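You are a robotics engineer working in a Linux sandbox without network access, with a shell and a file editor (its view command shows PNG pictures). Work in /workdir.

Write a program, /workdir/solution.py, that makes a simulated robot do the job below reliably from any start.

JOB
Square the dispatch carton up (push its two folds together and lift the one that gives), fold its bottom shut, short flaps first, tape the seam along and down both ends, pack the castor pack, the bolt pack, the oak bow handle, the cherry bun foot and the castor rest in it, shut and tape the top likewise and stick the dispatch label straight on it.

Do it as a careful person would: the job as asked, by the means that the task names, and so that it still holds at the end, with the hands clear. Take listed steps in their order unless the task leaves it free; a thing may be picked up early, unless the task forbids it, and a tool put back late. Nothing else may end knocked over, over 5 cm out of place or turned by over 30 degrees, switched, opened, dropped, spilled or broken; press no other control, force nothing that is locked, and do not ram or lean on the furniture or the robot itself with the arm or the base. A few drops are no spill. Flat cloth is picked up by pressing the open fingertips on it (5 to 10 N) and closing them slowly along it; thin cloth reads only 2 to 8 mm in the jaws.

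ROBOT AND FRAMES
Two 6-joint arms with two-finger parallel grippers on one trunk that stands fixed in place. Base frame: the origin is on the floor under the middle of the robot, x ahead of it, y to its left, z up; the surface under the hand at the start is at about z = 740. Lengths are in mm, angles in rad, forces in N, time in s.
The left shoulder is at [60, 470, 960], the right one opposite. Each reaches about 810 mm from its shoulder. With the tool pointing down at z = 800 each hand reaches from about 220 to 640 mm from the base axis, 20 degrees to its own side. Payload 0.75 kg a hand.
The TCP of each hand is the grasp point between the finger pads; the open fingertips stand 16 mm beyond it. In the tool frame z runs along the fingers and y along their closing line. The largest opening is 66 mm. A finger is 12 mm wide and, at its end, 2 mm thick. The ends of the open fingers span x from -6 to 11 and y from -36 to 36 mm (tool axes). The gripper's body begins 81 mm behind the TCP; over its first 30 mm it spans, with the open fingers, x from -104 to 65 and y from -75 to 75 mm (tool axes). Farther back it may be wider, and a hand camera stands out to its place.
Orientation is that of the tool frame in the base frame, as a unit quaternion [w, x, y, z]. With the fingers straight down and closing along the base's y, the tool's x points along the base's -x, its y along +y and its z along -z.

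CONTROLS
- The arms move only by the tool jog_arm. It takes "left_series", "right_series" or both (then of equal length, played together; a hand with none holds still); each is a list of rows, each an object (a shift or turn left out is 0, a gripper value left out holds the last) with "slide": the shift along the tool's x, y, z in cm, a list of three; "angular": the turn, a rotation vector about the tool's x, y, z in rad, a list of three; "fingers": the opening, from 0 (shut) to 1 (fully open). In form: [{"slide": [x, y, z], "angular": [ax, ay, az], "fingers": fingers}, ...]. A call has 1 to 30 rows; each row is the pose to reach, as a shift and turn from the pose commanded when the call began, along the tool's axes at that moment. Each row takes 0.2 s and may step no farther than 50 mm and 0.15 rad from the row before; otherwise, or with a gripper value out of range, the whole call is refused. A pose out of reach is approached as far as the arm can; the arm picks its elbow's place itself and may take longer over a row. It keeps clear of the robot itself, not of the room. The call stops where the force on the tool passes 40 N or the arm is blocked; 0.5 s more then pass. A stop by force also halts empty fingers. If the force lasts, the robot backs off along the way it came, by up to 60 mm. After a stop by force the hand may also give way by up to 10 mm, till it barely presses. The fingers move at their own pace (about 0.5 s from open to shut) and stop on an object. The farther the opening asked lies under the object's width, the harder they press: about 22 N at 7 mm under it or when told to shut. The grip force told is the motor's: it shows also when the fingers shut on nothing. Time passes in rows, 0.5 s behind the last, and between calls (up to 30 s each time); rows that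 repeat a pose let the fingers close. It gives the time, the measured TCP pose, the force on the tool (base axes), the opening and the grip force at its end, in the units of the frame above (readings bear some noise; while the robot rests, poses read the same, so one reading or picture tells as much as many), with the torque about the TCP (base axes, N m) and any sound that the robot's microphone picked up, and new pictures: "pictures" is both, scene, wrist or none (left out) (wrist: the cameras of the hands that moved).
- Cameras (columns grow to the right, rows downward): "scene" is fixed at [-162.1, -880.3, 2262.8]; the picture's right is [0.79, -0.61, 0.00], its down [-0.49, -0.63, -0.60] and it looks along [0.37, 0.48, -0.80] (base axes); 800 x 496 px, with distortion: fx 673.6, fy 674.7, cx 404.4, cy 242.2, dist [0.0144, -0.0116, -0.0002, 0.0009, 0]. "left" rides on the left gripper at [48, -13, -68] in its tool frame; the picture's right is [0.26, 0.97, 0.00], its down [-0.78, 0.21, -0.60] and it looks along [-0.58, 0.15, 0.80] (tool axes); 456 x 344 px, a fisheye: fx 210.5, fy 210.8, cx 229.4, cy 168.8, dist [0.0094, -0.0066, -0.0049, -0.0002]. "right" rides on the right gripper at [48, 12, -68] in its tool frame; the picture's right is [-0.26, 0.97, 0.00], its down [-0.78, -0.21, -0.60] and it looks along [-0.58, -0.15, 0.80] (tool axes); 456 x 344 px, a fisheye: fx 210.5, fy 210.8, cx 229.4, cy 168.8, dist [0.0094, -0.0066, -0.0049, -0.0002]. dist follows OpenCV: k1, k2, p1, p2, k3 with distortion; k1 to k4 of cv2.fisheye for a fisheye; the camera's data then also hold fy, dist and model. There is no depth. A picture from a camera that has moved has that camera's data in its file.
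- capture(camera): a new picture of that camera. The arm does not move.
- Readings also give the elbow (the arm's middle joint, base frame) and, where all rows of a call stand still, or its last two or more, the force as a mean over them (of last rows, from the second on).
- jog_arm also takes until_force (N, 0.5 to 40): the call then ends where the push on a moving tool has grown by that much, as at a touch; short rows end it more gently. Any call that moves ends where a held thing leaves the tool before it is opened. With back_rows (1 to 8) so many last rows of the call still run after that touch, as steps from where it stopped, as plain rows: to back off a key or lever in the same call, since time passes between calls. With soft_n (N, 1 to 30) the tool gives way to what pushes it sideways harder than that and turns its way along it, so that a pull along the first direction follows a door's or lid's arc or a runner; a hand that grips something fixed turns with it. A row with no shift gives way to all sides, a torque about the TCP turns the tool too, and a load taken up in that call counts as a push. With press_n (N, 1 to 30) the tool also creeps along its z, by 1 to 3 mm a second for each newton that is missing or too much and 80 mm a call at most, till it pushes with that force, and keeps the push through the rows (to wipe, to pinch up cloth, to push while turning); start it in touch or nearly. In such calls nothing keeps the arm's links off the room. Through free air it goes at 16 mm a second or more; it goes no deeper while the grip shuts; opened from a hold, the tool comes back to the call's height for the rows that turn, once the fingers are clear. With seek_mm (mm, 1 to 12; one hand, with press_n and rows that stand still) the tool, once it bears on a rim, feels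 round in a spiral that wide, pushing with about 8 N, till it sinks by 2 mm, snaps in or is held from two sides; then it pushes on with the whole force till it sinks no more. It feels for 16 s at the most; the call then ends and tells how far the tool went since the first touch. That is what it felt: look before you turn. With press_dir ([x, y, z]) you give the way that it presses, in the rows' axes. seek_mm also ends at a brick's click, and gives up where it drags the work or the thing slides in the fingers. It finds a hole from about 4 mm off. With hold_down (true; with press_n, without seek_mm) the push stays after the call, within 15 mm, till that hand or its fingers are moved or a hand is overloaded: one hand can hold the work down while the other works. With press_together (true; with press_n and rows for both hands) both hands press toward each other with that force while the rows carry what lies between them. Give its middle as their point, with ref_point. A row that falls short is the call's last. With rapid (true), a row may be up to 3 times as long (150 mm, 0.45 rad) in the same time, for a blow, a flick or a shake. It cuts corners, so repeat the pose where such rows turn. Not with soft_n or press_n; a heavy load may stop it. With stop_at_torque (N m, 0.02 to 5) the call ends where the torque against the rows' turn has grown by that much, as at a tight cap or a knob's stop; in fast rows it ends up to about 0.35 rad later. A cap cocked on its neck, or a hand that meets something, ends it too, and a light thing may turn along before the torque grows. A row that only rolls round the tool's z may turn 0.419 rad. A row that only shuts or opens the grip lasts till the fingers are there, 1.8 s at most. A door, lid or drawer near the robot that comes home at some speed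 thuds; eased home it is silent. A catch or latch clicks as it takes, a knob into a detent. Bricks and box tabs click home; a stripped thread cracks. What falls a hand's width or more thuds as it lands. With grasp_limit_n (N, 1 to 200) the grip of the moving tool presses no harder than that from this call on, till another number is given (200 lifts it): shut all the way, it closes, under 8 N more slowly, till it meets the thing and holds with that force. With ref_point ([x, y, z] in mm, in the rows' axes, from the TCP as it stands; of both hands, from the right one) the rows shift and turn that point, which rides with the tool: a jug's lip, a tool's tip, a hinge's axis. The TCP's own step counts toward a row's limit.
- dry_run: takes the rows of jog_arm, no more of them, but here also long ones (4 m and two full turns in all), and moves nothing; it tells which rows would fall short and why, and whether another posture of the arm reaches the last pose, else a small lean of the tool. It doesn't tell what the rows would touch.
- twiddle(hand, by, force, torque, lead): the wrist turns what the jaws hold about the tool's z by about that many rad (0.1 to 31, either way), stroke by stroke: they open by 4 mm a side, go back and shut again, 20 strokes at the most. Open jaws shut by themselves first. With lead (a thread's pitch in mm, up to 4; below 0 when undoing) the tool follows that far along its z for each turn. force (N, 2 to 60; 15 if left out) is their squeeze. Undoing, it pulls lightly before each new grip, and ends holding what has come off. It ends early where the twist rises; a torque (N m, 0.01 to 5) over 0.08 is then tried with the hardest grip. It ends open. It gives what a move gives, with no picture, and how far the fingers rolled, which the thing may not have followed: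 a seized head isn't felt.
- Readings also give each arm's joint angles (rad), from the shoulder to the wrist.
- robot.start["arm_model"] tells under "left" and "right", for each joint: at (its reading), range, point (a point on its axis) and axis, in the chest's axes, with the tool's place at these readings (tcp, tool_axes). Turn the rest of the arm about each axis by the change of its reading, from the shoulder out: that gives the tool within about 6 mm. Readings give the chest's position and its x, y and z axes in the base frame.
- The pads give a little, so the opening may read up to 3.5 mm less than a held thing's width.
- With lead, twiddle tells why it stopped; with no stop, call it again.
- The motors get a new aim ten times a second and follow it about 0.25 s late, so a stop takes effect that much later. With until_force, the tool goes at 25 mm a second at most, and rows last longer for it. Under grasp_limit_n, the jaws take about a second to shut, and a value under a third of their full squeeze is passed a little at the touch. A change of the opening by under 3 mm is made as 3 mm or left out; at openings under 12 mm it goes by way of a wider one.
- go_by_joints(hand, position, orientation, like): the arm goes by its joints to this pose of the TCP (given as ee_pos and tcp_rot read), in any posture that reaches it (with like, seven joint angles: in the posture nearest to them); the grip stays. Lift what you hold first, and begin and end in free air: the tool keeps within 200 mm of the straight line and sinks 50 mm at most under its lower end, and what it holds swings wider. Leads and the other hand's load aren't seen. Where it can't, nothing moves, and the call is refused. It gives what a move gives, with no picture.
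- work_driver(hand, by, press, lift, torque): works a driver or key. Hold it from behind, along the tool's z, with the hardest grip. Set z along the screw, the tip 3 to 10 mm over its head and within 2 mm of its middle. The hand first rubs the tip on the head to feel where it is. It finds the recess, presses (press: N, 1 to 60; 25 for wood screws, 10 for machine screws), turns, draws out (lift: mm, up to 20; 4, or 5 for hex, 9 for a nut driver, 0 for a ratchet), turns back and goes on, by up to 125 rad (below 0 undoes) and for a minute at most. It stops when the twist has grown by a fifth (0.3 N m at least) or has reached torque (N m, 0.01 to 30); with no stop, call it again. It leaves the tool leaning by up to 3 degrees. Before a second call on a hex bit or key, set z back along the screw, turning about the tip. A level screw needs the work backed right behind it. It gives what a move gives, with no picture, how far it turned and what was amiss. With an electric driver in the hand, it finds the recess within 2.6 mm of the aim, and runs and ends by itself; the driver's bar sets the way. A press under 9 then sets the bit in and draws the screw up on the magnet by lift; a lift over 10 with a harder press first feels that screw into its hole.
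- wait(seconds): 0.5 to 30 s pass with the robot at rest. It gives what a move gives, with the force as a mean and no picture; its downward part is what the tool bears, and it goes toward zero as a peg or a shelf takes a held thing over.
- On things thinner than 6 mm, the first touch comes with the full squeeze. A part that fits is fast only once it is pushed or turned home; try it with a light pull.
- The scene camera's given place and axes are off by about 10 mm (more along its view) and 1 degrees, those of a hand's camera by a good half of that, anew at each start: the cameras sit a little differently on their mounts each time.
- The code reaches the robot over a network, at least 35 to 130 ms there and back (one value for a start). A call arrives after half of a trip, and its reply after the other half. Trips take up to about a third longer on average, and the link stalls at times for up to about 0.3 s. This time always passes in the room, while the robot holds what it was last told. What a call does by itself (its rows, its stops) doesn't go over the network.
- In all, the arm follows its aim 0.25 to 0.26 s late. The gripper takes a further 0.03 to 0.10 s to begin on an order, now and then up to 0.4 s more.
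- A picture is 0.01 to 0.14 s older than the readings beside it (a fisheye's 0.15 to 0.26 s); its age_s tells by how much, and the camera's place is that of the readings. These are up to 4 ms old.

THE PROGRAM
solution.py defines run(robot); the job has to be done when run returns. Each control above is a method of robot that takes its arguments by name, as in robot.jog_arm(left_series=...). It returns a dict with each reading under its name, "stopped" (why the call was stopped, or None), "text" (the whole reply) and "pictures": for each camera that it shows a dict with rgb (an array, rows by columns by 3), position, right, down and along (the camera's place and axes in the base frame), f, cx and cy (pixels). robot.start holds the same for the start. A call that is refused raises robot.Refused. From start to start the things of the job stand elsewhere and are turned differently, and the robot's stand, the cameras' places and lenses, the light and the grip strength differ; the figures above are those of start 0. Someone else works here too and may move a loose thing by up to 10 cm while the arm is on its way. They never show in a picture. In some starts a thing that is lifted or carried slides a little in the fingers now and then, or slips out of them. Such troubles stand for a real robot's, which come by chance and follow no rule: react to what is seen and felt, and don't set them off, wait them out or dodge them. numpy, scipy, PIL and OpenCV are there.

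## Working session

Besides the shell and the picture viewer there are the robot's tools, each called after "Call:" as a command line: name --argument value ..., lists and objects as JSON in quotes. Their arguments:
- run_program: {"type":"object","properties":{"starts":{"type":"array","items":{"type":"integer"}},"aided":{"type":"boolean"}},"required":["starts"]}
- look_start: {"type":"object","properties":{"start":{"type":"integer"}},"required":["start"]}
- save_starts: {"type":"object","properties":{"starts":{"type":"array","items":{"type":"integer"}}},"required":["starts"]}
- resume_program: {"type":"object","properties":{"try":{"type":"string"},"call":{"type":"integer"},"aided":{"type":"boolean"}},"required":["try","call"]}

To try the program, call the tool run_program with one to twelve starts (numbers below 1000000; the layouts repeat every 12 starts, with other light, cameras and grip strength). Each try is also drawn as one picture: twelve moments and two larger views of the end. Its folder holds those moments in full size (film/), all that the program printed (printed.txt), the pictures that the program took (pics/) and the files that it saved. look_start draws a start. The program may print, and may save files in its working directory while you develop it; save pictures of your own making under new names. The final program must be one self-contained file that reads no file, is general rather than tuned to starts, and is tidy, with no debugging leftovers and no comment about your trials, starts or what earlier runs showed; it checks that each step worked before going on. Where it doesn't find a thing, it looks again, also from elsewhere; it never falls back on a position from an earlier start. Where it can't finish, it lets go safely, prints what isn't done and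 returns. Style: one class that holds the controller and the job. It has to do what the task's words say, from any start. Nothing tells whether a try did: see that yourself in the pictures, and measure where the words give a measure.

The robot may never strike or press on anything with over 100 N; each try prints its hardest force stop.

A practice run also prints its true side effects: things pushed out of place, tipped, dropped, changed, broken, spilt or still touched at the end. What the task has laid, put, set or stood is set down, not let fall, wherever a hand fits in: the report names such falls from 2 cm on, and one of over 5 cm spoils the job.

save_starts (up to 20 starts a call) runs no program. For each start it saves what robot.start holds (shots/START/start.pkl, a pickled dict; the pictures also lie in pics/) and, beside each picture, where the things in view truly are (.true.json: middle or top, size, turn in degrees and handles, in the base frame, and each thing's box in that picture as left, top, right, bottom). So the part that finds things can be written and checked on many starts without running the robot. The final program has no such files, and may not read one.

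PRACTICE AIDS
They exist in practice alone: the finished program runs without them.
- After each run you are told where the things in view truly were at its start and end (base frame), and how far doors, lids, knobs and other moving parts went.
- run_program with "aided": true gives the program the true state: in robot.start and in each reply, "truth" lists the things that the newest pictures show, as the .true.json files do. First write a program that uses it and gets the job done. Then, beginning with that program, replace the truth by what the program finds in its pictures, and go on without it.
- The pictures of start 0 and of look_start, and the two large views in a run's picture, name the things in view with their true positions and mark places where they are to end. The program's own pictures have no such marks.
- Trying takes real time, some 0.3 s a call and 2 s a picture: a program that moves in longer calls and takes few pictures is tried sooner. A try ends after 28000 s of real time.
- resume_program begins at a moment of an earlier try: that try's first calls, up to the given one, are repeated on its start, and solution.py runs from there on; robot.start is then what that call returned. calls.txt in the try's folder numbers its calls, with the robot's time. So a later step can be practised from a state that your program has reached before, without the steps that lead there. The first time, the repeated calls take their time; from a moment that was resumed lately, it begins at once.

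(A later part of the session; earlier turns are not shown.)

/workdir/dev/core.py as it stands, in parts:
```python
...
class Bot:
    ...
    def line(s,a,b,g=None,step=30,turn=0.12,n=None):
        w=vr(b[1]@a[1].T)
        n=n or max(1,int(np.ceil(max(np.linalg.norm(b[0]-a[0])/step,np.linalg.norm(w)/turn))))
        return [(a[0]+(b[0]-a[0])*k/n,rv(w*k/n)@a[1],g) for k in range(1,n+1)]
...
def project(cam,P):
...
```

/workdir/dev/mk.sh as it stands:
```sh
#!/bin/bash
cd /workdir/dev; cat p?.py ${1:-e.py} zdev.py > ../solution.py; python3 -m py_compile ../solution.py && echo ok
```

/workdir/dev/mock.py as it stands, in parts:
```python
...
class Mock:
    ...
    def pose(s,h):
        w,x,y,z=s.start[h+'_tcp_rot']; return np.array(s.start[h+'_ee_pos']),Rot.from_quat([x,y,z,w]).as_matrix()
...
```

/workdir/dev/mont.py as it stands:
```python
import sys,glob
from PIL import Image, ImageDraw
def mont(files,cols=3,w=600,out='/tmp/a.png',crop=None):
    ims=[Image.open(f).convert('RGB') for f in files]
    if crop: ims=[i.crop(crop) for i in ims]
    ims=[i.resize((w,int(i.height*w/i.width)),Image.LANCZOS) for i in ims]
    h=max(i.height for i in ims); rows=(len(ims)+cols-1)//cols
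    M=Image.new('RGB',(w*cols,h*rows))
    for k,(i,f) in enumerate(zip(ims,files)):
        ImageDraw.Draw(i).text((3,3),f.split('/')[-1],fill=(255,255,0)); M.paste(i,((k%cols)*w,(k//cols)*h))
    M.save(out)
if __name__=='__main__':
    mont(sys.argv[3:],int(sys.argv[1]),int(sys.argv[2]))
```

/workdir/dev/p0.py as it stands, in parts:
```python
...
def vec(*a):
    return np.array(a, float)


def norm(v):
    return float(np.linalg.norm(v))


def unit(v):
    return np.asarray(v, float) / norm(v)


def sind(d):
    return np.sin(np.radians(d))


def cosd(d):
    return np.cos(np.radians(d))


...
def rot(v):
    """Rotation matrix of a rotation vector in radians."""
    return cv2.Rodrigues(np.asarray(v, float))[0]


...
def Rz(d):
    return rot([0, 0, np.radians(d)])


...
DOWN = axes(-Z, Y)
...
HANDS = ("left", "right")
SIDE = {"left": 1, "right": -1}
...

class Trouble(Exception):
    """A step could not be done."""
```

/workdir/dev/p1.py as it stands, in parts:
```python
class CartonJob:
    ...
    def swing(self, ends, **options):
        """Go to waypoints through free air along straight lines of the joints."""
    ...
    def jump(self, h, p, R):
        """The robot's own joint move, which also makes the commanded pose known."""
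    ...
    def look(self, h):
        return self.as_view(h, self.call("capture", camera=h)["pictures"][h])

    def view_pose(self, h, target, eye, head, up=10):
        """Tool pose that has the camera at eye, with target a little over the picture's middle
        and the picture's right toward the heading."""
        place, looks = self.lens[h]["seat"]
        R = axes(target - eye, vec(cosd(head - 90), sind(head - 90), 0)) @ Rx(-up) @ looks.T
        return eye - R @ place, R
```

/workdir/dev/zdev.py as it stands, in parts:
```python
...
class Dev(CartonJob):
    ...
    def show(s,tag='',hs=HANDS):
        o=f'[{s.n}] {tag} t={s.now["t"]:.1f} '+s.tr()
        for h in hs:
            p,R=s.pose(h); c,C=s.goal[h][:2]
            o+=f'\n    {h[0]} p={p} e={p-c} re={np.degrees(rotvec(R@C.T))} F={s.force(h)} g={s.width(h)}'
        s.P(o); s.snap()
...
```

```bash
cd /workdir; cat > dev/e.py <<'E'
    def init_job(self): pass
def exp(s):
    mid=vec(*s.truth['back wall']['centre'])+vec(0,85,0) if 'back wall' in s.truth else vec(440,-45,750)
    VIEWS=[((320,170,1130),100),((290,240,1150),105),((460,280,1000),90),((430,290,960),15),((300,170,1010),-75)]
    def vp(h,k):
        d,hd=VIEWS[k]; return s.view_pose(h,mid,vec(*d)*vec(1,SIDE[h],1),hd if h=='left' else 180-hd)
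    for h in ('left','right'): s.jump(h,s.pose(h)[0]+30*Z,DOWN)
    for k in range(5):
        s.swing({h:vp(h,k) for h in HANDS},hold=1)
        for h in HANDS: s.look(h)
        s.show(k)
    s.swing({'left':(vec(400,300,980),DOWN),'right':(vec(400,-400,1000),DOWN)},hold=1)
    for h in HANDS: s.look(h)
    s.show()
E
sed -i 's/^        R = axes(target - eye, vec(cosd(head - 90), sind(head - 90), 0))/        R = axes(target - eye, vec(cosd(head - 90), sind(head - 90), 0))/' dev/p1.py
dev/mk.sh; for k in 0 1 2 3 4 5 6 7 8 9 10 11; do python3 dev/mock.py $k | tail -3; done | sort | uniq -c; python3 - <<'E'
import sys,pickle,glob,numpy as np
for f in sorted(glob.glob('/tmp/mock/views/*')):
    v=pickle.load(open(f,'rb'))[0]; print(f[-9:],np.degrees(v['q']).round())
E
```

```text
ok
      9 real 0 s, sim 22 s
      3 real 0 s, sim 27 s
000_l.pkl [16. 12. 88. -0. 81. 16.]
000_r.pkl [62. 23. 59. -0. 99. 61.]
004_l.pkl [34.  7. 87. 38. 77. 18.]
005_r.pkl [37.  9. 80. 21. 85. 29.]
007_l.pkl [ 25.  -7. 101.  45.  78.  10.]
008_r.pkl [28. -6. 97. 30. 81. 22.]
010_l.pkl [ 13.  39.  69.  55.  98. -24.]
011_r.pkl [ 14.  39.  66.  43.  99. -15.]
013_l.pkl [ 19.  20.  94.  41.  69. -82.]
014_r.pkl [ 24.  20.  93.  24.  66. -75.]
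016_l.pkl [ 69.   2. 127. -86.  35. -25.]
017_l.pkl [ 69.   1. 128.  90. -33. 160.]
017_r.pkl [ 71.   5. 124. -75.  45. -41.]
018_r.pkl [ 71.   6. 122. -72.  48. -47.]
019_l.pkl [26.  6. 97.  0. 76. 27.]
020_l.pkl [26.  6. 97. -0. 76. 26.]
020_r.pkl [ 11.  -2. 102.   0.  78.  12.]
021_r.pkl [ 11.  -2. 102.   0.  78.  12.]
```

```bash
cd /workdir; python3 - <<'E'
s=open('dev/p1.py').read()
s=s.replace("vec(cosd(head - 90), sind(head - 90), 0)","Rz(head) @ X").replace("and the picture's right toward the heading","and the picture's lower edge toward the heading")
open('dev/p1.py','w').write(s)
s=open('dev/e.py').read()
s=s.replace("hd if h=='left' else 180-hd","hd*SIDE[h]")
s=s.replace("VIEWS=[((320,170,1130),100),((290,240,1150),105),((460,280,1000),90),((430,290,960),15),((300,170,1010),-75)]","VIEWS=[((320,170,1130),0),((300,170,1010),-70),((430,290,960),10),((460,280,1000),85),((290,240,1150),105)]")
open('dev/e.py','w').write(s)
E
dev/mk.sh; for k in 0 1 2 3 4 5 6 7 8 9 10 11; do rm -rf /tmp/mock/views; python3 dev/mock.py $k | tail -3; done | sort | uniq -c; python3 - <<'E'
import sys,pickle,glob,numpy as np
for f in sorted(glob.glob('/tmp/mock/views/*')):
    v=pickle.load(open(f,'rb'))[0]; print(f[-9:],np.degrees(v['q']).round())
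E
```

```text
ok
      1 real 0 s, sim 21 s
     11 real 0 s, sim 22 s
000_l.pkl [16. 12. 88. -0. 81. 16.]
000_r.pkl [62. 23. 59. -0. 99. 61.]
004_l.pkl [35.  8. 82. 34. 80. 13.]
005_r.pkl [39. 11. 76. 18. 90. 23.]
007_l.pkl [ 55.   5. 103.  -6.  48. -29.]
008_r.pkl [ 60.  15.  94. -22.  67. -18.]
010_l.pkl [ 11.  36.  85.  61.  90. -34.]
011_r.pkl [ 12.  34.  85.  51.  86. -24.]
013_l.pkl [  7.  30. 105.  86.  82.  28.]
014_r.pkl [  7.  25. 104.  74.  74.  38.]
016_l.pkl [ 26. -25. 134.  77.  42.  62.]
017_r.pkl [ 30. -27. 129.  47.  39.  86.]
019_l.pkl [27.  6. 97. -0. 76. 26.]
020_r.pkl [ 11.  -1. 102.  -0.  78.  11.]
```

Call:
run_program --starts '[1,3,4,6]' --aided true

```text
start 1: the program ran to its end; ended at 20 s after 20 calls; force stops 0; side effects: none; picture: runs/013_start1/film.png
truly, at the start (base frame, mm): dispatch carton middle [424.0, 24.0, 742.0], turned -74.0 degrees; castor pack middle [605.0, 327.0, 757.0], turned 137.0 degrees; dispatch carton inside top [381.0, 11.0, 828.0], turned -74.0 degrees; bolt pack middle [493.0, 248.0, 755.0], turned 21.0 degrees; oak bow handle middle [442.0, 413.0, 755.0], turned 50.0 degrees; cherry bun foot middle [310.0, 375.0, 759.0], turned -11.0 degrees; castor rest middle [387.0, 275.0, 749.0], turned 28.0 degrees; dispatch label middle [418.0, -533.0, 815.0], turned -76.0 degrees; dispatch carton front bottom flap middle [334.0, -3.0, 742.0], turned to 0.0 degrees (shut 90.0, open 0.0); dispatch carton back bottom flap middle [382.0, -166.0, 752.0], turned to 0.0 degrees (shut 90.0, open 0.0); dispatch carton left bottom flap middle [328.0, 32.0, 749.0], turned to 0.0 degrees (shut 90.0, open 0.0); dispatch carton back wall middle [472.0, -139.0, 752.0], turned to 178.0 degrees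 (shut 90.0, open 0.0); dispatch carton left wall middle [414.0, 58.0, 749.0], turned to 2.0 degrees (shut 90.0, open 0.0); dispatch carton front top flap middle [514.0, 50.0, 742.0], turned to 0.0 degrees (shut 90.0, open 0.0); dispatch carton left top flap middle [500.0, 83.0, 749.0], turned to 0.0 degrees (shut 90.0, open 0.0); dispatch carton back top flap middle [562.0, -112.0, 752.0], turned to 0.0 degrees (shut 90.0, open 0.0)
truly, at the end (base frame, mm): dispatch carton middle [424.0, 24.0, 742.0], turned -74.0 degrees; castor pack middle [605.0, 327.0, 757.0], turned 137.0 degrees; dispatch carton inside top [381.0, 11.0, 828.0], turned -74.0 degrees; bolt pack middle [493.0, 248.0, 755.0], turned 21.0 degrees; oak bow handle middle [442.0, 413.0, 755.0], turned 50.0 degrees; cherry bun foot middle [310.0, 375.0, 759.0], turned -11.0 degrees; castor rest middle [387.0, 275.0, 749.0], turned 28.0 degrees; dispatch label middle [418.0, -533.0, 815.0], turned -76.0 degrees; label feeder middle [444.0, -527.0, 777.0], turned -76.0 degrees; red tape gun middle [490.0, -340.0, 769.0], turned 2.0 degrees; dispatch carton right bottom flap middle [396.0, -198.0, 745.0], turned to -0.0 degrees (shut 90.0, open 0.0); dispatch carton left top flap middle [500.0, 83.0, 749.0], turned to 0.0 degrees (shut 90.0, open 0.0); dispatch carton left wall middle [414.0, 58.0, 749.0], turned to 2.0 degrees (shut 90.0, open 0.0); dispatch carton back bottom flap middle [382.0, -166.0, 752.0], turned to 0.0 degrees (shut 90.0, open 0.0); dispatch carton left bottom flap middle [328.0, 32.0, 749.0], turned to 0.0 degrees (shut 90.0, open 0.0); dispatch carton front top flap middle [514.0, 50.0, 742.0], turned to 0.0 degrees (shut 90.0, open 0.0)
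truly, parts that move: dispatch carton front bottom flap turns from 90 (shut) to 0 (open) degrees: 0 at the start, 0 to 0 on the way, 0 at the end; dispatch carton back bottom flap turns from 90 (shut) to 0 (open) degrees: 0 at the start, 0 to 0 on the way, 0 at the end; dispatch carton left bottom flap turns from 90 (shut) to 0 (open) degrees: 0 at the start, 0 to 0 on the way, 0 at the end; dispatch carton back wall turns from 90 (shut) to 0 (open) degrees: 178 at the start, 178 to 178 on the way, 178 at the end; dispatch carton left wall turns from 90 (shut) to 0 (open) degrees: 2 at the start, 2 to 2 on the way, 2 at the end; dispatch carton front top flap turns from 90 (shut) to 0 (open) degrees: 0 at the start, 0 to 0 on the way, 0 at the end; dispatch carton left top flap turns from 90 (shut) to 0 (open) degrees: 0 at the start, 0 to 0 on the way, 0 at the end; dispatch carton back top flap turns from 90 (shut) to 0 (open) degrees: 0 at the start, 0 to 0 on the way, 0 at the end

start 3: the program ran to its end; ended at 20 s after 20 calls; force stops 0; side effects: none; picture: runs/013_start3/film.png
truly, at the start (base frame, mm): dispatch carton middle [491.0, 16.0, 742.0], turned -111.0 degrees; castor pack middle [646.0, 286.0, 757.0], turned -155.0 degrees; dispatch carton inside top [449.0, 32.0, 828.0], turned -111.0 degrees; bolt pack middle [469.0, 292.0, 755.0], turned 47.0 degrees; oak bow handle middle [533.0, 409.0, 755.0], turned 169.0 degrees; cherry bun foot middle [372.0, 220.0, 759.0], turned -95.0 degrees; castor rest middle [377.0, 318.0, 749.0], turned 26.0 degrees; dispatch label middle [580.0, -527.0, 815.0], turned -94.0 degrees; dispatch carton back bottom flap middle [342.0, -108.0, 752.0], turned to 0.0 degrees (shut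 90.0, open 0.0); dispatch carton back wall middle [429.0, -142.0, 752.0], turned to 178.0 degrees (shut 90.0, open 0.0); dispatch carton front bottom flap middle [403.0, 50.0, 742.0], turned to 0.0 degrees (shut 90.0, open 0.0); dispatch carton back top flap middle [517.0, -176.0, 752.0], turned to 0.0 degrees (shut 90.0, open 0.0); dispatch carton left bottom flap middle [420.0, 81.0, 749.0], turned to 0.0 degrees (shut 90.0, open 0.0); dispatch carton left wall middle [503.0, 49.0, 749.0], turned to 2.0 degrees (shut 90.0, open 0.0); dispatch carton front top flap middle [578.0, -18.0, 742.0], turned to 0.0 degrees (shut 90.0, open 0.0); dispatch carton left top flap middle [587.0, 16.0, 749.0], turned to 0.0 degrees (shut 90.0, open 0.0)
truly, at the end (base frame, mm): dispatch carton middle [491.0, 16.0, 742.0], turned -111.0 degrees; castor pack middle [646.0, 286.0, 757.0], turned -155.0 degrees; dispatch carton inside top [449.0, 32.0, 828.0], turned -111.0 degrees; bolt pack middle [469.0, 292.0, 755.0], turned 47.0 degrees; oak bow handle middle [533.0, 409.0, 755.0], turned 169.0 degrees; cherry bun foot middle [372.0, 220.0, 759.0], turned -95.0 degrees; castor rest middle [377.0, 318.0, 749.0], turned 26.0 degrees; dispatch label middle [580.0, -527.0, 815.0], turned -94.0 degrees; red tape gun middle [560.0, -361.0, 769.0], turned 5.0 degrees; dispatch carton left bottom flap middle [420.0, 81.0, 749.0], turned to 0.0 degrees (shut 90.0, open 0.0); label feeder middle [606.0, -528.0, 777.0], turned -94.0 degrees; dispatch carton right top flap middle [500.0, -208.0, 745.0], turned to -0.0 degrees (shut 90.0, open 0.0); dispatch carton right wall middle [416.0, -175.0, 745.0], turned to 2.0 degrees (shut 90.0, open 0.0); dispatch carton front bottom flap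 middle [403.0, 50.0, 742.0], turned to 0.0 degrees (shut 90.0, open 0.0); dispatch carton left wall middle [503.0, 49.0, 749.0], turned to 2.0 degrees (shut 90.0, open 0.0); dispatch carton back top flap middle [517.0, -176.0, 752.0], turned to 0.0 degrees (shut 90.0, open 0.0)
truly, parts that move: dispatch carton back bottom flap turns from 90 (shut) to 0 (open) degrees: 0 at the start, 0 to 0 on the way, 0 at the end; dispatch carton back wall turns from 90 (shut) to 0 (open) degrees: 178 at the start, 178 to 178 on the way, 178 at the end; dispatch carton front bottom flap turns from 90 (shut) to 0 (open) degrees: 0 at the start, 0 to 0 on the way, 0 at the end; dispatch carton back top flap turns from 90 (shut) to 0 (open) degrees: 0 at the start, 0 to 0 on the way, 0 at the end; dispatch carton left bottom flap turns from 90 (shut) to 0 (open) degrees: 0 at the start, 0 to 0 on the way, 0 at the end; dispatch carton left wall turns from 90 (shut) to 0 (open) degrees: 2 at the start, 2 to 2 on the way, 2 at the end; dispatch carton front top flap turns from 90 (shut) to 0 (open) degrees: 0 at the start, 0 to 0 on the way, 0 at the end; dispatch carton left top flap turns from 90 (shut) to 0 (open) degrees: 0 at the start, 0 to 0 on the way, 0 at the end

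start 4: the program ran to its end; ended at 21 s after 20 calls; force stops 0; side effects: none; picture: runs/013_start4/film.png
truly, at the start (base frame, mm): dispatch carton middle [408.0, 36.0, 742.0], turned -96.0 degrees; castor pack middle [517.0, 269.0, 757.0], turned 110.0 degrees; dispatch carton inside top [363.0, 40.0, 828.0], turned -96.0 degrees; bolt pack middle [626.0, 336.0, 755.0], turned -111.0 degrees; oak bow handle middle [408.0, 376.0, 755.0], turned 41.0 degrees; cherry bun foot middle [358.0, 230.0, 759.0], turned 155.0 degrees; castor rest middle [265.0, 303.0, 749.0], turned -136.0 degrees; dispatch label middle [411.0, -520.0, 815.0], turned -85.0 degrees; dispatch carton front bottom flap middle [314.0, 46.0, 742.0], turned to 0.0 degrees (shut 90.0, open 0.0); dispatch carton back bottom flap middle [297.0, -123.0, 752.0], turned to 0.0 degrees (shut 90.0, open 0.0); dispatch carton left bottom flap middle [322.0, 80.0, 749.0], turned to 0.0 degrees (shut 90.0, open 0.0); dispatch carton back wall middle [390.0, -133.0, 752.0], turned to 178.0 degrees (shut 90.0, open 0.0); dispatch carton left wall middle [411.0, 71.0, 749.0], turned to 2.0 degrees (shut 90.0, open 0.0); dispatch carton front top flap middle [501.0, 26.0, 742.0], turned to 0.0 degrees (shut 90.0, open 0.0); dispatch carton left top flap middle [501.0, 61.0, 749.0], turned to 0.0 degrees (shut 90.0, open 0.0); dispatch carton back top flap middle [483.0, -143.0, 752.0], turned to 0.0 degrees (shut 90.0, open 0.0)
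truly, at the end (base frame, mm): dispatch carton middle [408.0, 36.0, 742.0], turned -96.0 degrees; castor pack middle [517.0, 269.0, 757.0], turned 110.0 degrees; dispatch carton inside top [363.0, 40.0, 828.0], turned -96.0 degrees; bolt pack middle [626.0, 336.0, 755.0], turned -111.0 degrees; oak bow handle middle [408.0, 376.0, 755.0], turned 41.0 degrees; cherry bun foot middle [358.0, 230.0, 759.0], turned 155.0 degrees; castor rest middle [265.0, 303.0, 749.0], turned -136.0 degrees; dispatch label middle [411.0, -520.0, 815.0], turned -85.0 degrees; red tape gun middle [422.0, -350.0, 769.0], turned -2.0 degrees; label feeder middle [437.0, -517.0, 777.0], turned -85.0 degrees; dispatch carton left wall middle [411.0, 71.0, 749.0], turned to 2.0 degrees (shut 90.0, open 0.0); dispatch carton left bottom flap middle [322.0, 80.0, 749.0], turned to 0.0 degrees (shut 90.0, open 0.0); dispatch carton right wall middle [386.0, -168.0, 745.0], turned to 2.0 degrees (shut 90.0, open 0.0); dispatch carton right top flap middle [476.0, -178.0, 745.0], turned to -0.0 degrees (shut 90.0, open 0.0); dispatch carton left top flap middle [501.0, 61.0, 749.0], turned to 0.0 degrees (shut 90.0, open 0.0); dispatch carton front bottom flap middle [314.0, 46.0, 742.0], turned to 0.0 degrees (shut 90.0, open 0.0)
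truly, parts that move: dispatch carton front bottom flap turns from 90 (shut) to 0 (open) degrees: 0 at the start, 0 to 0 on the way, 0 at the end; dispatch carton back bottom flap turns from 90 (shut) to 0 (open) degrees: 0 at the start, 0 to 0 on the way, 0 at the end; dispatch carton left bottom flap turns from 90 (shut) to 0 (open) degrees: 0 at the start, 0 to 0 on the way, 0 at the end; dispatch carton back wall turns from 90 (shut) to 0 (open) degrees: 178 at the start, 178 to 178 on the way, 178 at the end; dispatch carton left wall turns from 90 (shut) to 0 (open) degrees: 2 at the start, 2 to 2 on the way, 2 at the end; dispatch carton front top flap turns from 90 (shut) to 0 (open) degrees: 0 at the start, 0 to 0 on the way, 0 at the end; dispatch carton left top flap turns from 90 (shut) to 0 (open) degrees: 0 at the start, 0 to 0 on the way, 0 at the end; dispatch carton back top flap turns from 90 (shut) to 0 (open) degrees: 0 at the start, 0 to 0 on the way, 0 at the end

start 6: the program ran to its end; ended at 21 s after 20 calls; force stops 0; side effects: none; picture: runs/013_start6/film.png
truly, at the start (base frame, mm): dispatch carton middle [490.0, 40.0, 742.0], turned -90.0 degrees; castor pack middle [709.0, 243.0, 757.0], turned -111.0 degrees; dispatch carton inside top [445.0, 40.0, 828.0], turned -90.0 degrees; bolt pack middle [554.0, 308.0, 755.0], turned 55.0 degrees; oak bow handle middle [440.0, 267.0, 755.0], turned -149.0 degrees; cherry bun foot middle [407.0, 397.0, 759.0], turned -148.0 degrees; castor rest middle [327.0, 278.0, 749.0], turned -41.0 degrees; dispatch label middle [575.0, -490.0, 815.0], turned -90.0 degrees; dispatch carton back bottom flap middle [396.0, -130.0, 752.0], turned to 0.0 degrees (shut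 90.0, open 0.0); dispatch carton front bottom flap middle [396.0, 40.0, 742.0], turned to 0.0 degrees (shut 90.0, open 0.0); dispatch carton left bottom flap middle [400.0, 75.0, 749.0], turned to 0.0 degrees (shut 90.0, open 0.0); dispatch carton back wall middle [490.0, -130.0, 752.0], turned to 178.0 degrees (shut 90.0, open 0.0); dispatch carton left wall middle [490.0, 75.0, 749.0], turned to 2.0 degrees (shut 90.0, open 0.0); dispatch carton left top flap middle [580.0, 75.0, 749.0], turned to 0.0 degrees (shut 90.0, open 0.0); dispatch carton back top flap middle [584.0, -130.0, 752.0], turned to 0.0 degrees (shut 90.0, open 0.0); dispatch carton front top flap middle [584.0, 40.0, 742.0], turned to 0.0 degrees (shut 90.0, open 0.0)
truly, at the end (base frame, mm): dispatch carton middle [490.0, 40.0, 742.0], turned -90.0 degrees; castor pack middle [709.0, 243.0, 757.0], turned -111.0 degrees; dispatch carton inside top [445.0, 40.0, 828.0], turned -90.0 degrees; bolt pack middle [554.0, 308.0, 755.0], turned 55.0 degrees; oak bow handle middle [440.0, 267.0, 755.0], turned -149.0 degrees; cherry bun foot middle [407.0, 397.0, 759.0], turned -148.0 degrees; castor rest middle [327.0, 278.0, 749.0], turned -41.0 degrees; dispatch label middle [575.0, -490.0, 815.0], turned -90.0 degrees; red tape gun middle [499.0, -350.0, 769.0], turned 0.0 degrees; label feeder middle [601.0, -490.0, 777.0], turned -90.0 degrees; dispatch carton left bottom flap middle [400.0, 75.0, 749.0], turned to 0.0 degrees (shut 90.0, open 0.0); dispatch carton left wall middle [490.0, 75.0, 749.0], turned to 2.0 degrees (shut 90.0, open 0.0); dispatch carton right bottom flap middle [400.0, -165.0, 745.0], turned to -0.0 degrees (shut 90.0, open 0.0); dispatch carton front bottom flap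 middle [396.0, 40.0, 742.0], turned to 0.0 degrees (shut 90.0, open 0.0); dispatch carton back bottom flap middle [396.0, -130.0, 752.0], turned to 0.0 degrees (shut 90.0, open 0.0); dispatch carton left top flap middle [580.0, 75.0, 749.0], turned to 0.0 degrees (shut 90.0, open 0.0)
truly, parts that move: dispatch carton back bottom flap turns from 90 (shut) to 0 (open) degrees: 0 at the start, 0 to 0 on the way, 0 at the end; dispatch carton front bottom flap turns from 90 (shut) to 0 (open) degrees: 0 at the start, 0 to 0 on the way, 0 at the end; dispatch carton left bottom flap turns from 90 (shut) to 0 (open) degrees: 0 at the start, 0 to 0 on the way, 0 at the end; dispatch carton back wall turns from 90 (shut) to 0 (open) degrees: 178 at the start, 178 to 178 on the way, 178 at the end; dispatch carton left wall turns from 90 (shut) to 0 (open) degrees: 2 at the start, 2 to 2 on the way, 2 at the end; dispatch carton left top flap turns from 90 (shut) to 0 (open) degrees: 0 at the start, 0 to 0 on the way, 0 at the end; dispatch carton back top flap turns from 90 (shut) to 0 (open) degrees: 0 at the start, 0 to 0 on the way, 0 at the end; dispatch carton front top flap turns from 90 (shut) to 0 (open) degrees: 0 at the start, 0 to 0 on the way, 0 at the end
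```

```bash
cd /workdir; for i in 1 2 3 4; do d=$(dev/L $i); echo $d;  tail -1 $d/log.txt; done; cat $(dev/L 1)/log.txt | cut -c1-150; python3 dev/mont.py 4 400 $(dev/L 2)/pics/*{left,right}.png
```

```text
/workdir/runs/013_start6
real 44 s, sim 21 s
/workdir/runs/013_start4
real 42 s, sim 21 s
/workdir/runs/013_start3
real 40 s, sim 20 s
/workdir/runs/013_start1
real 40 s, sim 20 s
[5] 0 t=4.0 C[490, 40, 742] y-90 t0 babo=0 bat=0 fbo=0 lbo=0 lt=0 
    l p=[ 363.   134.2 1066.9] e=[ 0.5 -0.  -1.1] re=[0.3 0.2 0.2] F=[-0.5 -0.1  1.3] g=66.0
    r p=[ 366.  -149.  1060.6] e=[ 0.9  0.  -0.9] re=[-0.1  0.1 -0.3] F=[2.9 2.4 0.8] g=66.0
[8] 1 t=7.7 C[490, 40, 742] y-90 t0 babo=0 bat=0 fbo=0 ft=0 lbo=0 lt=0 
    l p=[340.8 115.1 955.7] e=[ 0.6  1.4 -7.8] re=[ 1.   0.3 -0.2] F=[ 1.1 -1.9  0.8] g=66.0
    r p=[ 348.6 -128.7  953.5] e=[ 0.4 -0.3 -0.8] re=[-0.3 -0.   0.2] F=[-0.8 -0.1  0.8] g=66.0
[11] 2 t=11.8 C[490, 40, 742] y-90 t0 babo=0 bat=0 fbo=0 lbo=0 lt=0 rbo=-0 rw=2 
    l p=[456.4 223.2 919.7] e=[0.7 0.1 2.2] re=[-0.1 -0.6  0.2] F=[-2.7 -0.2  0.7] g=66.0
    r p=[ 459.5 -231.   905.9] e=[ 1.3  0.1 -0.2] re=[ 0.2 -0.3 -0. ] F=[-3.1 -0.7 -0.3] g=66.0
[14] 3 t=15.0 C[490, 40, 742] y-90 t0 babo=0 bat=0 lbo=0 lt=0 rbo=-0 rw=2 
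    l p=[469.2 221.5 937.7] e=[-0.4 -1.5 -2.3] re=[-0.1  0.7  0.1] F=[ 2.8 -1.  -1.8] g=66.0
    r p=[ 467.9 -232.5  928.8] e=[-0.5  0.  -1.7] re=[ 0.1  0.3 -0.3] F=[ 3.3  0.6 -1.6] g=66.0
[17] 4 t=17.3 C[490, 40, 742] y-90 t0 babo=0 bat=0 fbo=0 lbo=0 lt=0 rw=2 
    l p=[ 321.6  209.4 1078.7] e=[ 0.5  2.7 -1.5] re=[ 0.2 -0.4  0.3] F=[ 1.8 -0.6  0. ] g=66.0
    r p=[ 324.6 -218.6 1075.4] e=[ 2.5 -0.7  0.5] re=[ 0.1 -0.  -0.2] F=[ 2.3 -0.2  0.6] g=66.0
[20]  t=21.2 C[490, 40, 742] y-90 t0 babo=0 fbo=0 lbo=0 lt=0 rbo=-0 
    l p=[401.6 300.9 980.6] e=[1.6 0.9 0.6] re=[ 0.3 -0.1 -0.2] F=[-2.2  0.8 -1.2] g=66.0
    r p=[ 400.4 -401.   997.7] e=[ 0.4 -1.  -2.3] re=[-0.   0.3  0.2] F=[-3.1 -0.4 -1.6] g=66.0
real 44 s, sim 21 s
```

View /tmp/a.png

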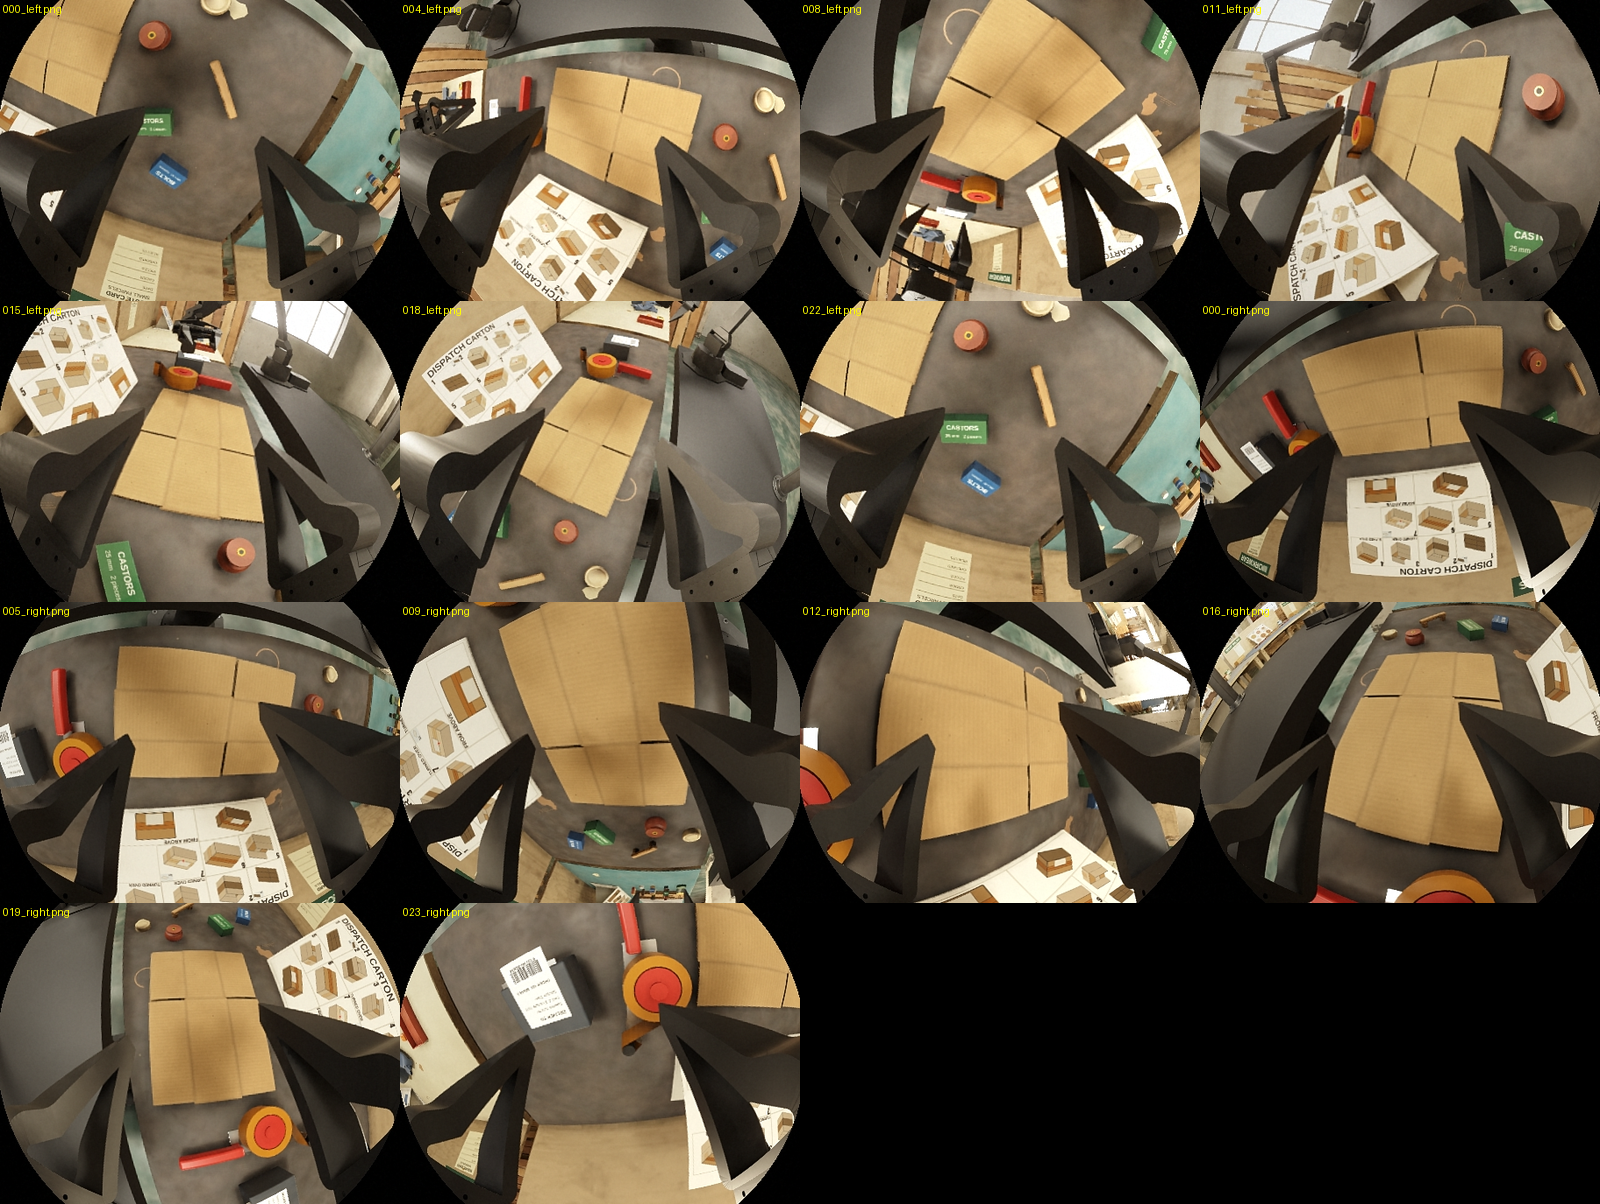

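```bash
cd /workdir; cat > dev/lib.py <<'E'
import sys,glob,pickle,numpy as np,cv2
sys.path.insert(0,'/workdir')
from solution import *
np.set_printoptions(precision=1, suppress=True, linewidth=200)
def views(run,h=''): return [pickle.load(open(f,'rb'))[0] for f in sorted(glob.glob(f'/workdir/runs/{run}/views/*{h}.pkl'))]
def tile(ims,cols,out='/tmp/a.png'):
    H=max(i.shape[0] for i in ims); W=max(i.shape[1] for i in ims); M=np.zeros((H*-(-len(ims)//cols),W*cols,3),np.uint8)
    for k,i in enumerate(ims): M[k//cols*H:k//cols*H+i.shape[0],k%cols*W:k%cols*W+i.shape[1]]=i
    cv2.imwrite(out,M[...,::-1])
E
cat > /tmp/f.py <<'E'
sys=__import__('sys'); sys.path.insert(0,'/workdir/dev')
from lib import *
import core
ims=[]
for run in('013_start1','013_start3','013_start4','013_start6'):
  for h in 'lr':
    vs=views(run,h); im=np.max([v['rgb'] for v in vs],0); v=vs[0]
    cam=dict(v,position=v['seat'][0],model='fisheye'); cam['right'],cam['down'],cam['along']=v['seat'][1].T
    for sy in(-1,1):
        xs,zs=np.meshgrid(np.arange(-24,36,1/6.5),np.arange(30,-30,-1/5))
        uv=core.project(cam,np.stack([xs,xs*0+33*sy,zs],-1)).astype(np.float32)
        o=cv2.remap(im,uv[...,0],uv[...,1],cv2.INTER_CUBIC)
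        for x in(-6,0,6): cv2.line(o,(int((x+24)*6.5),0),(int((x+24)*6.5),400),(0,255,255),1)
        for z in(0,16): cv2.line(o,(0,int((30-z)*5)),(400,int((30-z)*5)),(0,255,255),1)
        ims.append(o)
tile(ims,4)
E
python3 /tmp/f.py
```

```text
(no output)
```

View /tmp/a.png

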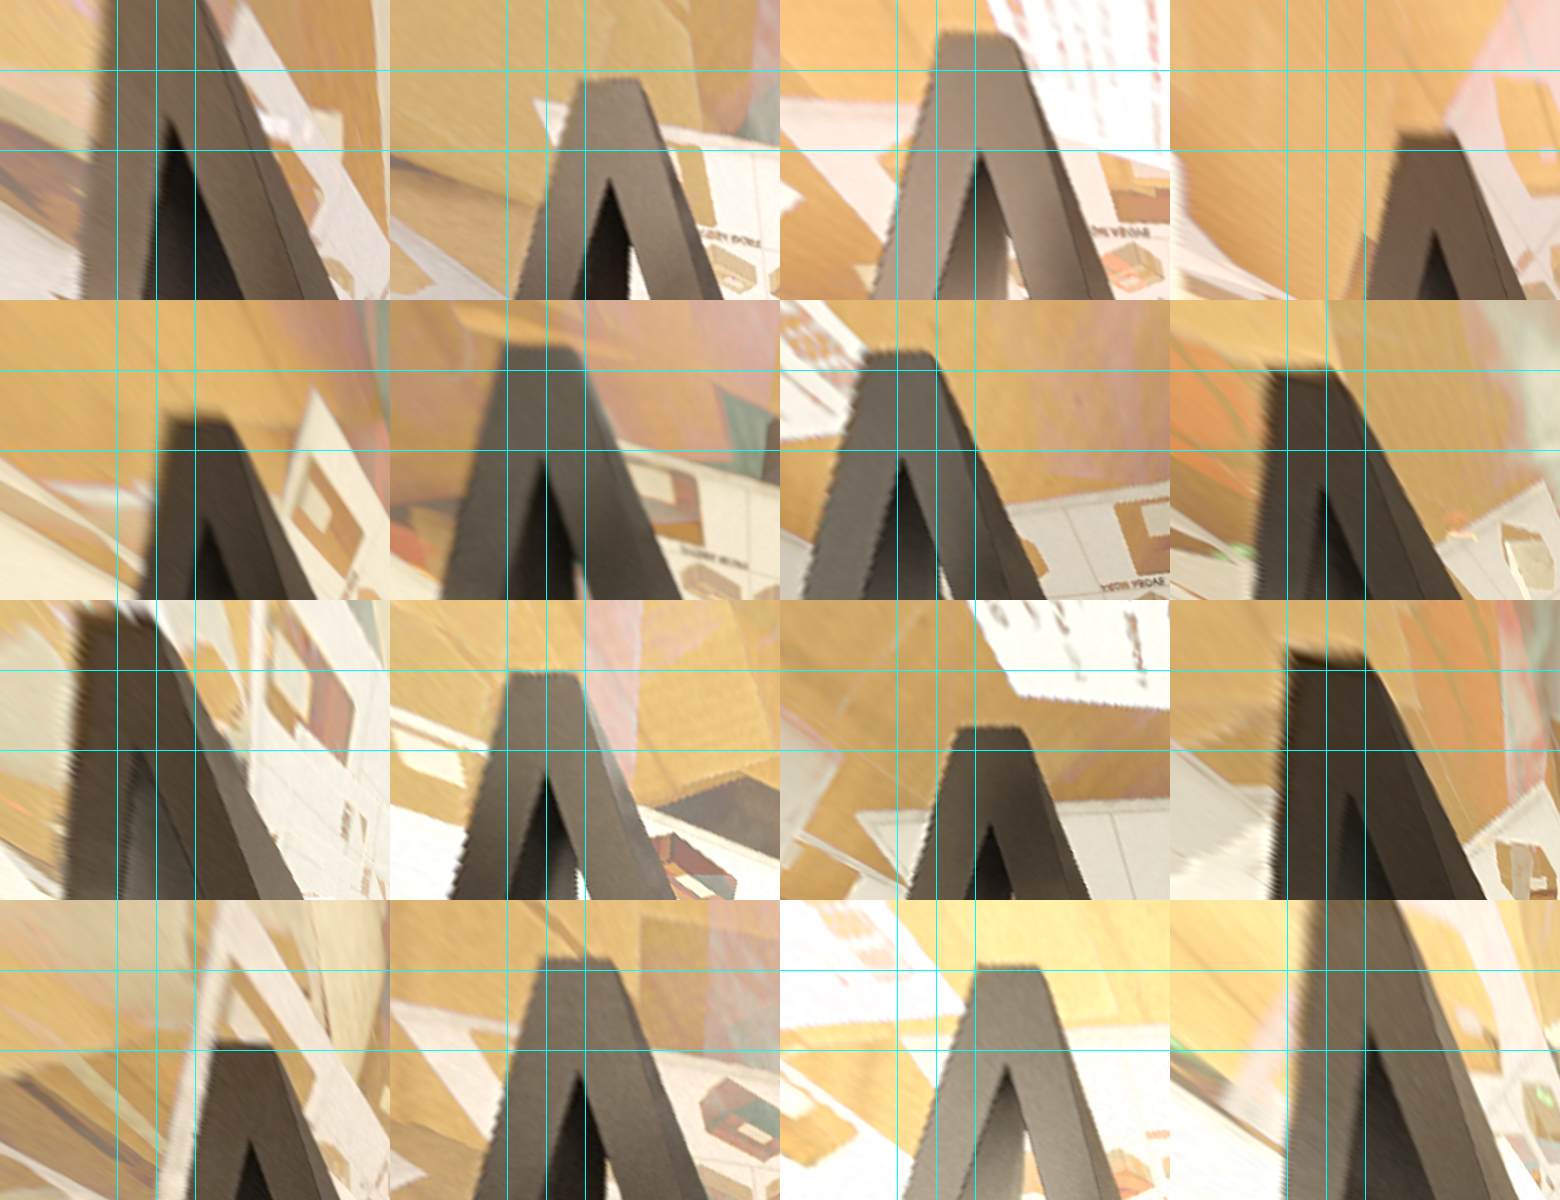

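```bash
cd /workdir; python3 - <<'E'
s=open('dev/p0.py').read()
add='''# ---------------------------------------------------------------- pictures

def project(cam, points):
    """Pixels of points in a fisheye picture; cam holds the lens, the place p and the axes R."""
    c = (np.asarray(points, float) - cam["p"]) @ cam["R"]
    r = np.hypot(c[..., 0], c[..., 1]) + 1e-9
    t = np.minimum(np.arctan2(r, c[..., 2]), 1.5)
    k, t2 = cam["dist"], t * t
    s = np.where(t < 1.3, t * (1 + t2 * (k[0] + t2 * (k[1] + t2 * (k[2] + t2 * k[3])))), 2 * t) / r
    return np.stack([cam["f"] * s * c[..., 0] + cam["cx"], cam["fy"] * s * c[..., 1] + cam["cy"]], -1)


def sample(image, uv, order=1):
    return map_coordinates(image, [uv[..., 1], uv[..., 0]], order=order, cval=0)


def edge_points(edges, spacing):
    """Points, directions and outward normals along edges (from, to, outward)."""
    rows = []
    for a, b, out in edges:
        n = max(2, round(norm(b - a) / spacing))
        rows += [(a + (b - a) * (k + 0.5) / n, unit(b - a), out) for k in range(n)]
    return tuple(np.array(rows).transpose(1, 0, 2))


def edge_normals(cam, P, T, N):
    u = project(cam, P)
    t = project(cam, P + T) - u
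    n = np.stack([-t[..., 1], t[..., 0]], -1) / (np.linalg.norm(t, axis=-1, keepdims=True) + 1e-9)
    return u, n * np.sign(((project(cam, P + N) - u) * n).sum(-1, keepdims=True))


def find_edges(cam, image, mask, P, T, N, reach, least=12):
    """Where the image falls off most steeply, within reach pixels across each edge point."""
    u, n = edge_normals(cam, P, T, N)
    s = np.arange(-reach - 1.5, reach + 1.6, 0.5)
    uv = u[:, None] + s[None, :, None] * n[:, None]
    v, m = sample(image, uv), sample(mask, uv, 0) > 0
    fall = (v[:, :-4] - v[:, 4:]) * (m[:, :-4] & m[:, 4:])
    s = s[2:-2]
    k = np.clip((fall * (1 - 0.3 * (s / reach) ** 2)).argmax(1), 1, len(s) - 2)
    a, b, c = (fall[np.arange(len(k)), k + d] for d in (-1, 0, 1))
    shift = s[k] + np.clip(0.25 * (a - c) / np.minimum(a - 2 * b + c, -1e-6), -0.5, 0.5)
    seen = m[:, m.shape[1] // 2]
    return u + shift[:, None] * n, n, seen & (b > least) & (a > 0) & (c > 0), seen


def fill(cam, solids, grow=0):
    """Mask of convex solids, each given by its corners."""
    mask = np.zeros(cam["rgb"].shape[:2], np.uint8)
    k = np.linspace(0, 1, 5)[:, None, None, None]
    for corners in solids:
        corners = np.asarray(corners, float)
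        uv = project(cam, corners[None, None] * k + corners[None, :, None] * (1 - k)).reshape(-1, 2)
        cv2.fillConvexPoly(mask, cv2.convexHull(np.round(uv * 8).astype(np.int32)), 1, shift=3)
    return cv2.dilate(mask, np.ones((2 * grow + 1,) * 2, np.uint8)) > 0


'''
s=s.replace("class Trouble",add+"class Trouble"); open('dev/p0.py','w').write(s)
E
dev/mk.sh; cat > /tmp/f.py <<'E'
sys=__import__('sys'); sys.path.insert(0,'/workdir/dev')
from lib import *
import itertools
def fing(s):
    E=[]
    for y in(-1,1):
        E+=[(vec(-4.5,33*y,16),vec(4.5,33*y,16),Z)]*4+[(vec(-6+s[3],33*y,16),vec(-6-s[0],33*y,-34),-X),(vec(6+s[4],35*y,16),vec(6+s[1],(35+s[2])*y,-34),vec(1,y,0))]
    return edge_points(E,2.51) if s is None else tuple(np.array([(a+(b-a)*(k+.5)/n,unit(b-a),o) for a,b,o in E for n in[3 if o is Z else 20] for k in range(n)]).transpose(1,0,2))
def mk(v,x): return dict(v,p=v['seat'][0]+x[:3],R=rot(x[3:]/1000)@v['seat'][1])
cs=[]; sh=vec(7,14,13,0,0)
for run in('013_start1','013_start3','013_start4','013_start6'):
  for h in 'lr':
    vs=views(run,h); im=np.max([v['rgb'] for v in vs],0); cs.append([dict(vs[0],rgb=im),-gaussian_filter(im[...,0].astype(float),.6),np.zeros(6)])
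P,T,N=fing(sh)
for c in cs:
    v,im,x=c; G=np.array(list(itertools.product(np.arange(-15,15.1,2),repeat=3)))
    u,n=edge_normals(mk(v,x),P[None]-G[:,None],T,N); sc=(sample(im,u-3*n)-sample(im,u+3*n)).mean(1); c[2][:3]=G[sc.argmax()]
for w in(6,4,3,2):
    P,T,N=fing(sh); M=[find_edges(mk(v,x),im,np.ones_like(im),P,T,N,w) for v,im,x in cs]
    def f(z):
        P=fing(z[:5])[0]; xs=z[5:].reshape(-1,6)
        return np.concatenate([((project(mk(c[0],x),P[ok])-U[ok])*n[ok]).sum(1) for c,x,(U,n,ok,_) in zip(cs,xs,M)]+[(xs/vec(5,5,5,10,10,10)).ravel()])
    r=least_squares(f,np.r_[sh,np.ravel([c[2] for c in cs])],loss='soft_l1',f_scale=.5); sh=r.x[:5]
    for c,x in zip(cs,r.x[5:].reshape(-1,6)): c[2]=x
    print(w,sh,np.median(abs(r.fun)).round(2))
print(np.array([c[2] for c in cs])); print(np.mean([c[2] for c in cs],0))
ims=[]
for v,im,x in cs[:4]:
    d=v['rgb'].copy(); cam=mk(v,x)
    m=fill(cam,[[(a,y*b,z) for z,xs,ys in L for a in xs for b in ys] for y in(-1,1) for L in([(16,(-6,6),(33,35)),(-40,(-14,22),(33,50))],[(-40,(-14,22),(33,50)),(-52,(-16,26),(33,72)),(-85,(-20,26),(33,72))])])
    d=cv2.resize(d,None,fx=1.6,fy=1.6); cv2.drawContours(d,[(k*1.6).astype(int) for k in cv2.findContours(m.astype(np.uint8),0,1)[0]],-1,(0,255,0))
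    for a in project(cam,P): cv2.circle(d,(int(a[0]*1.6+.8),int(a[1]*1.6+.8)),1,(255,0,0),-1)
    ims.append(d)
tile(ims,2)
E
python3 /tmp/f.py
```

```text
ok
6 [ 2.  17.7 11.2  6.9  4.9] 0.14
4 [ 3.3 17.3 10.6  5.8  4.6] 0.17
3 [ 2.9 17.6 10.8  6.2  4.9] 0.16
2 [ 3.  17.3 11.5  6.   4.7] 0.17
[[ -1.    0.9  -3.6  36.7   1.2  16. ]
 [ -3.8  -4.8   1.2 -10.8  -3.8  -2.4]
 [  3.5   4.5   0.7  15.    8.6   9.6]
 [  8.1  -4.2  -3.3 -31.6  31.8 -10.4]
 [  5.8   1.8  -3.4  35.2  20.2   3.6]
 [ -0.6  -2.4   7.1 -42.4   8.6 -23.1]
 [ -2.1   5.2   4.5  18.2  -1.4   4.8]
 [ -1.7  -2.5  -3.7 -39.1 -19.2 -18.7]]
[ 1.1 -0.2 -0.1 -2.4  5.8 -2.6]
```

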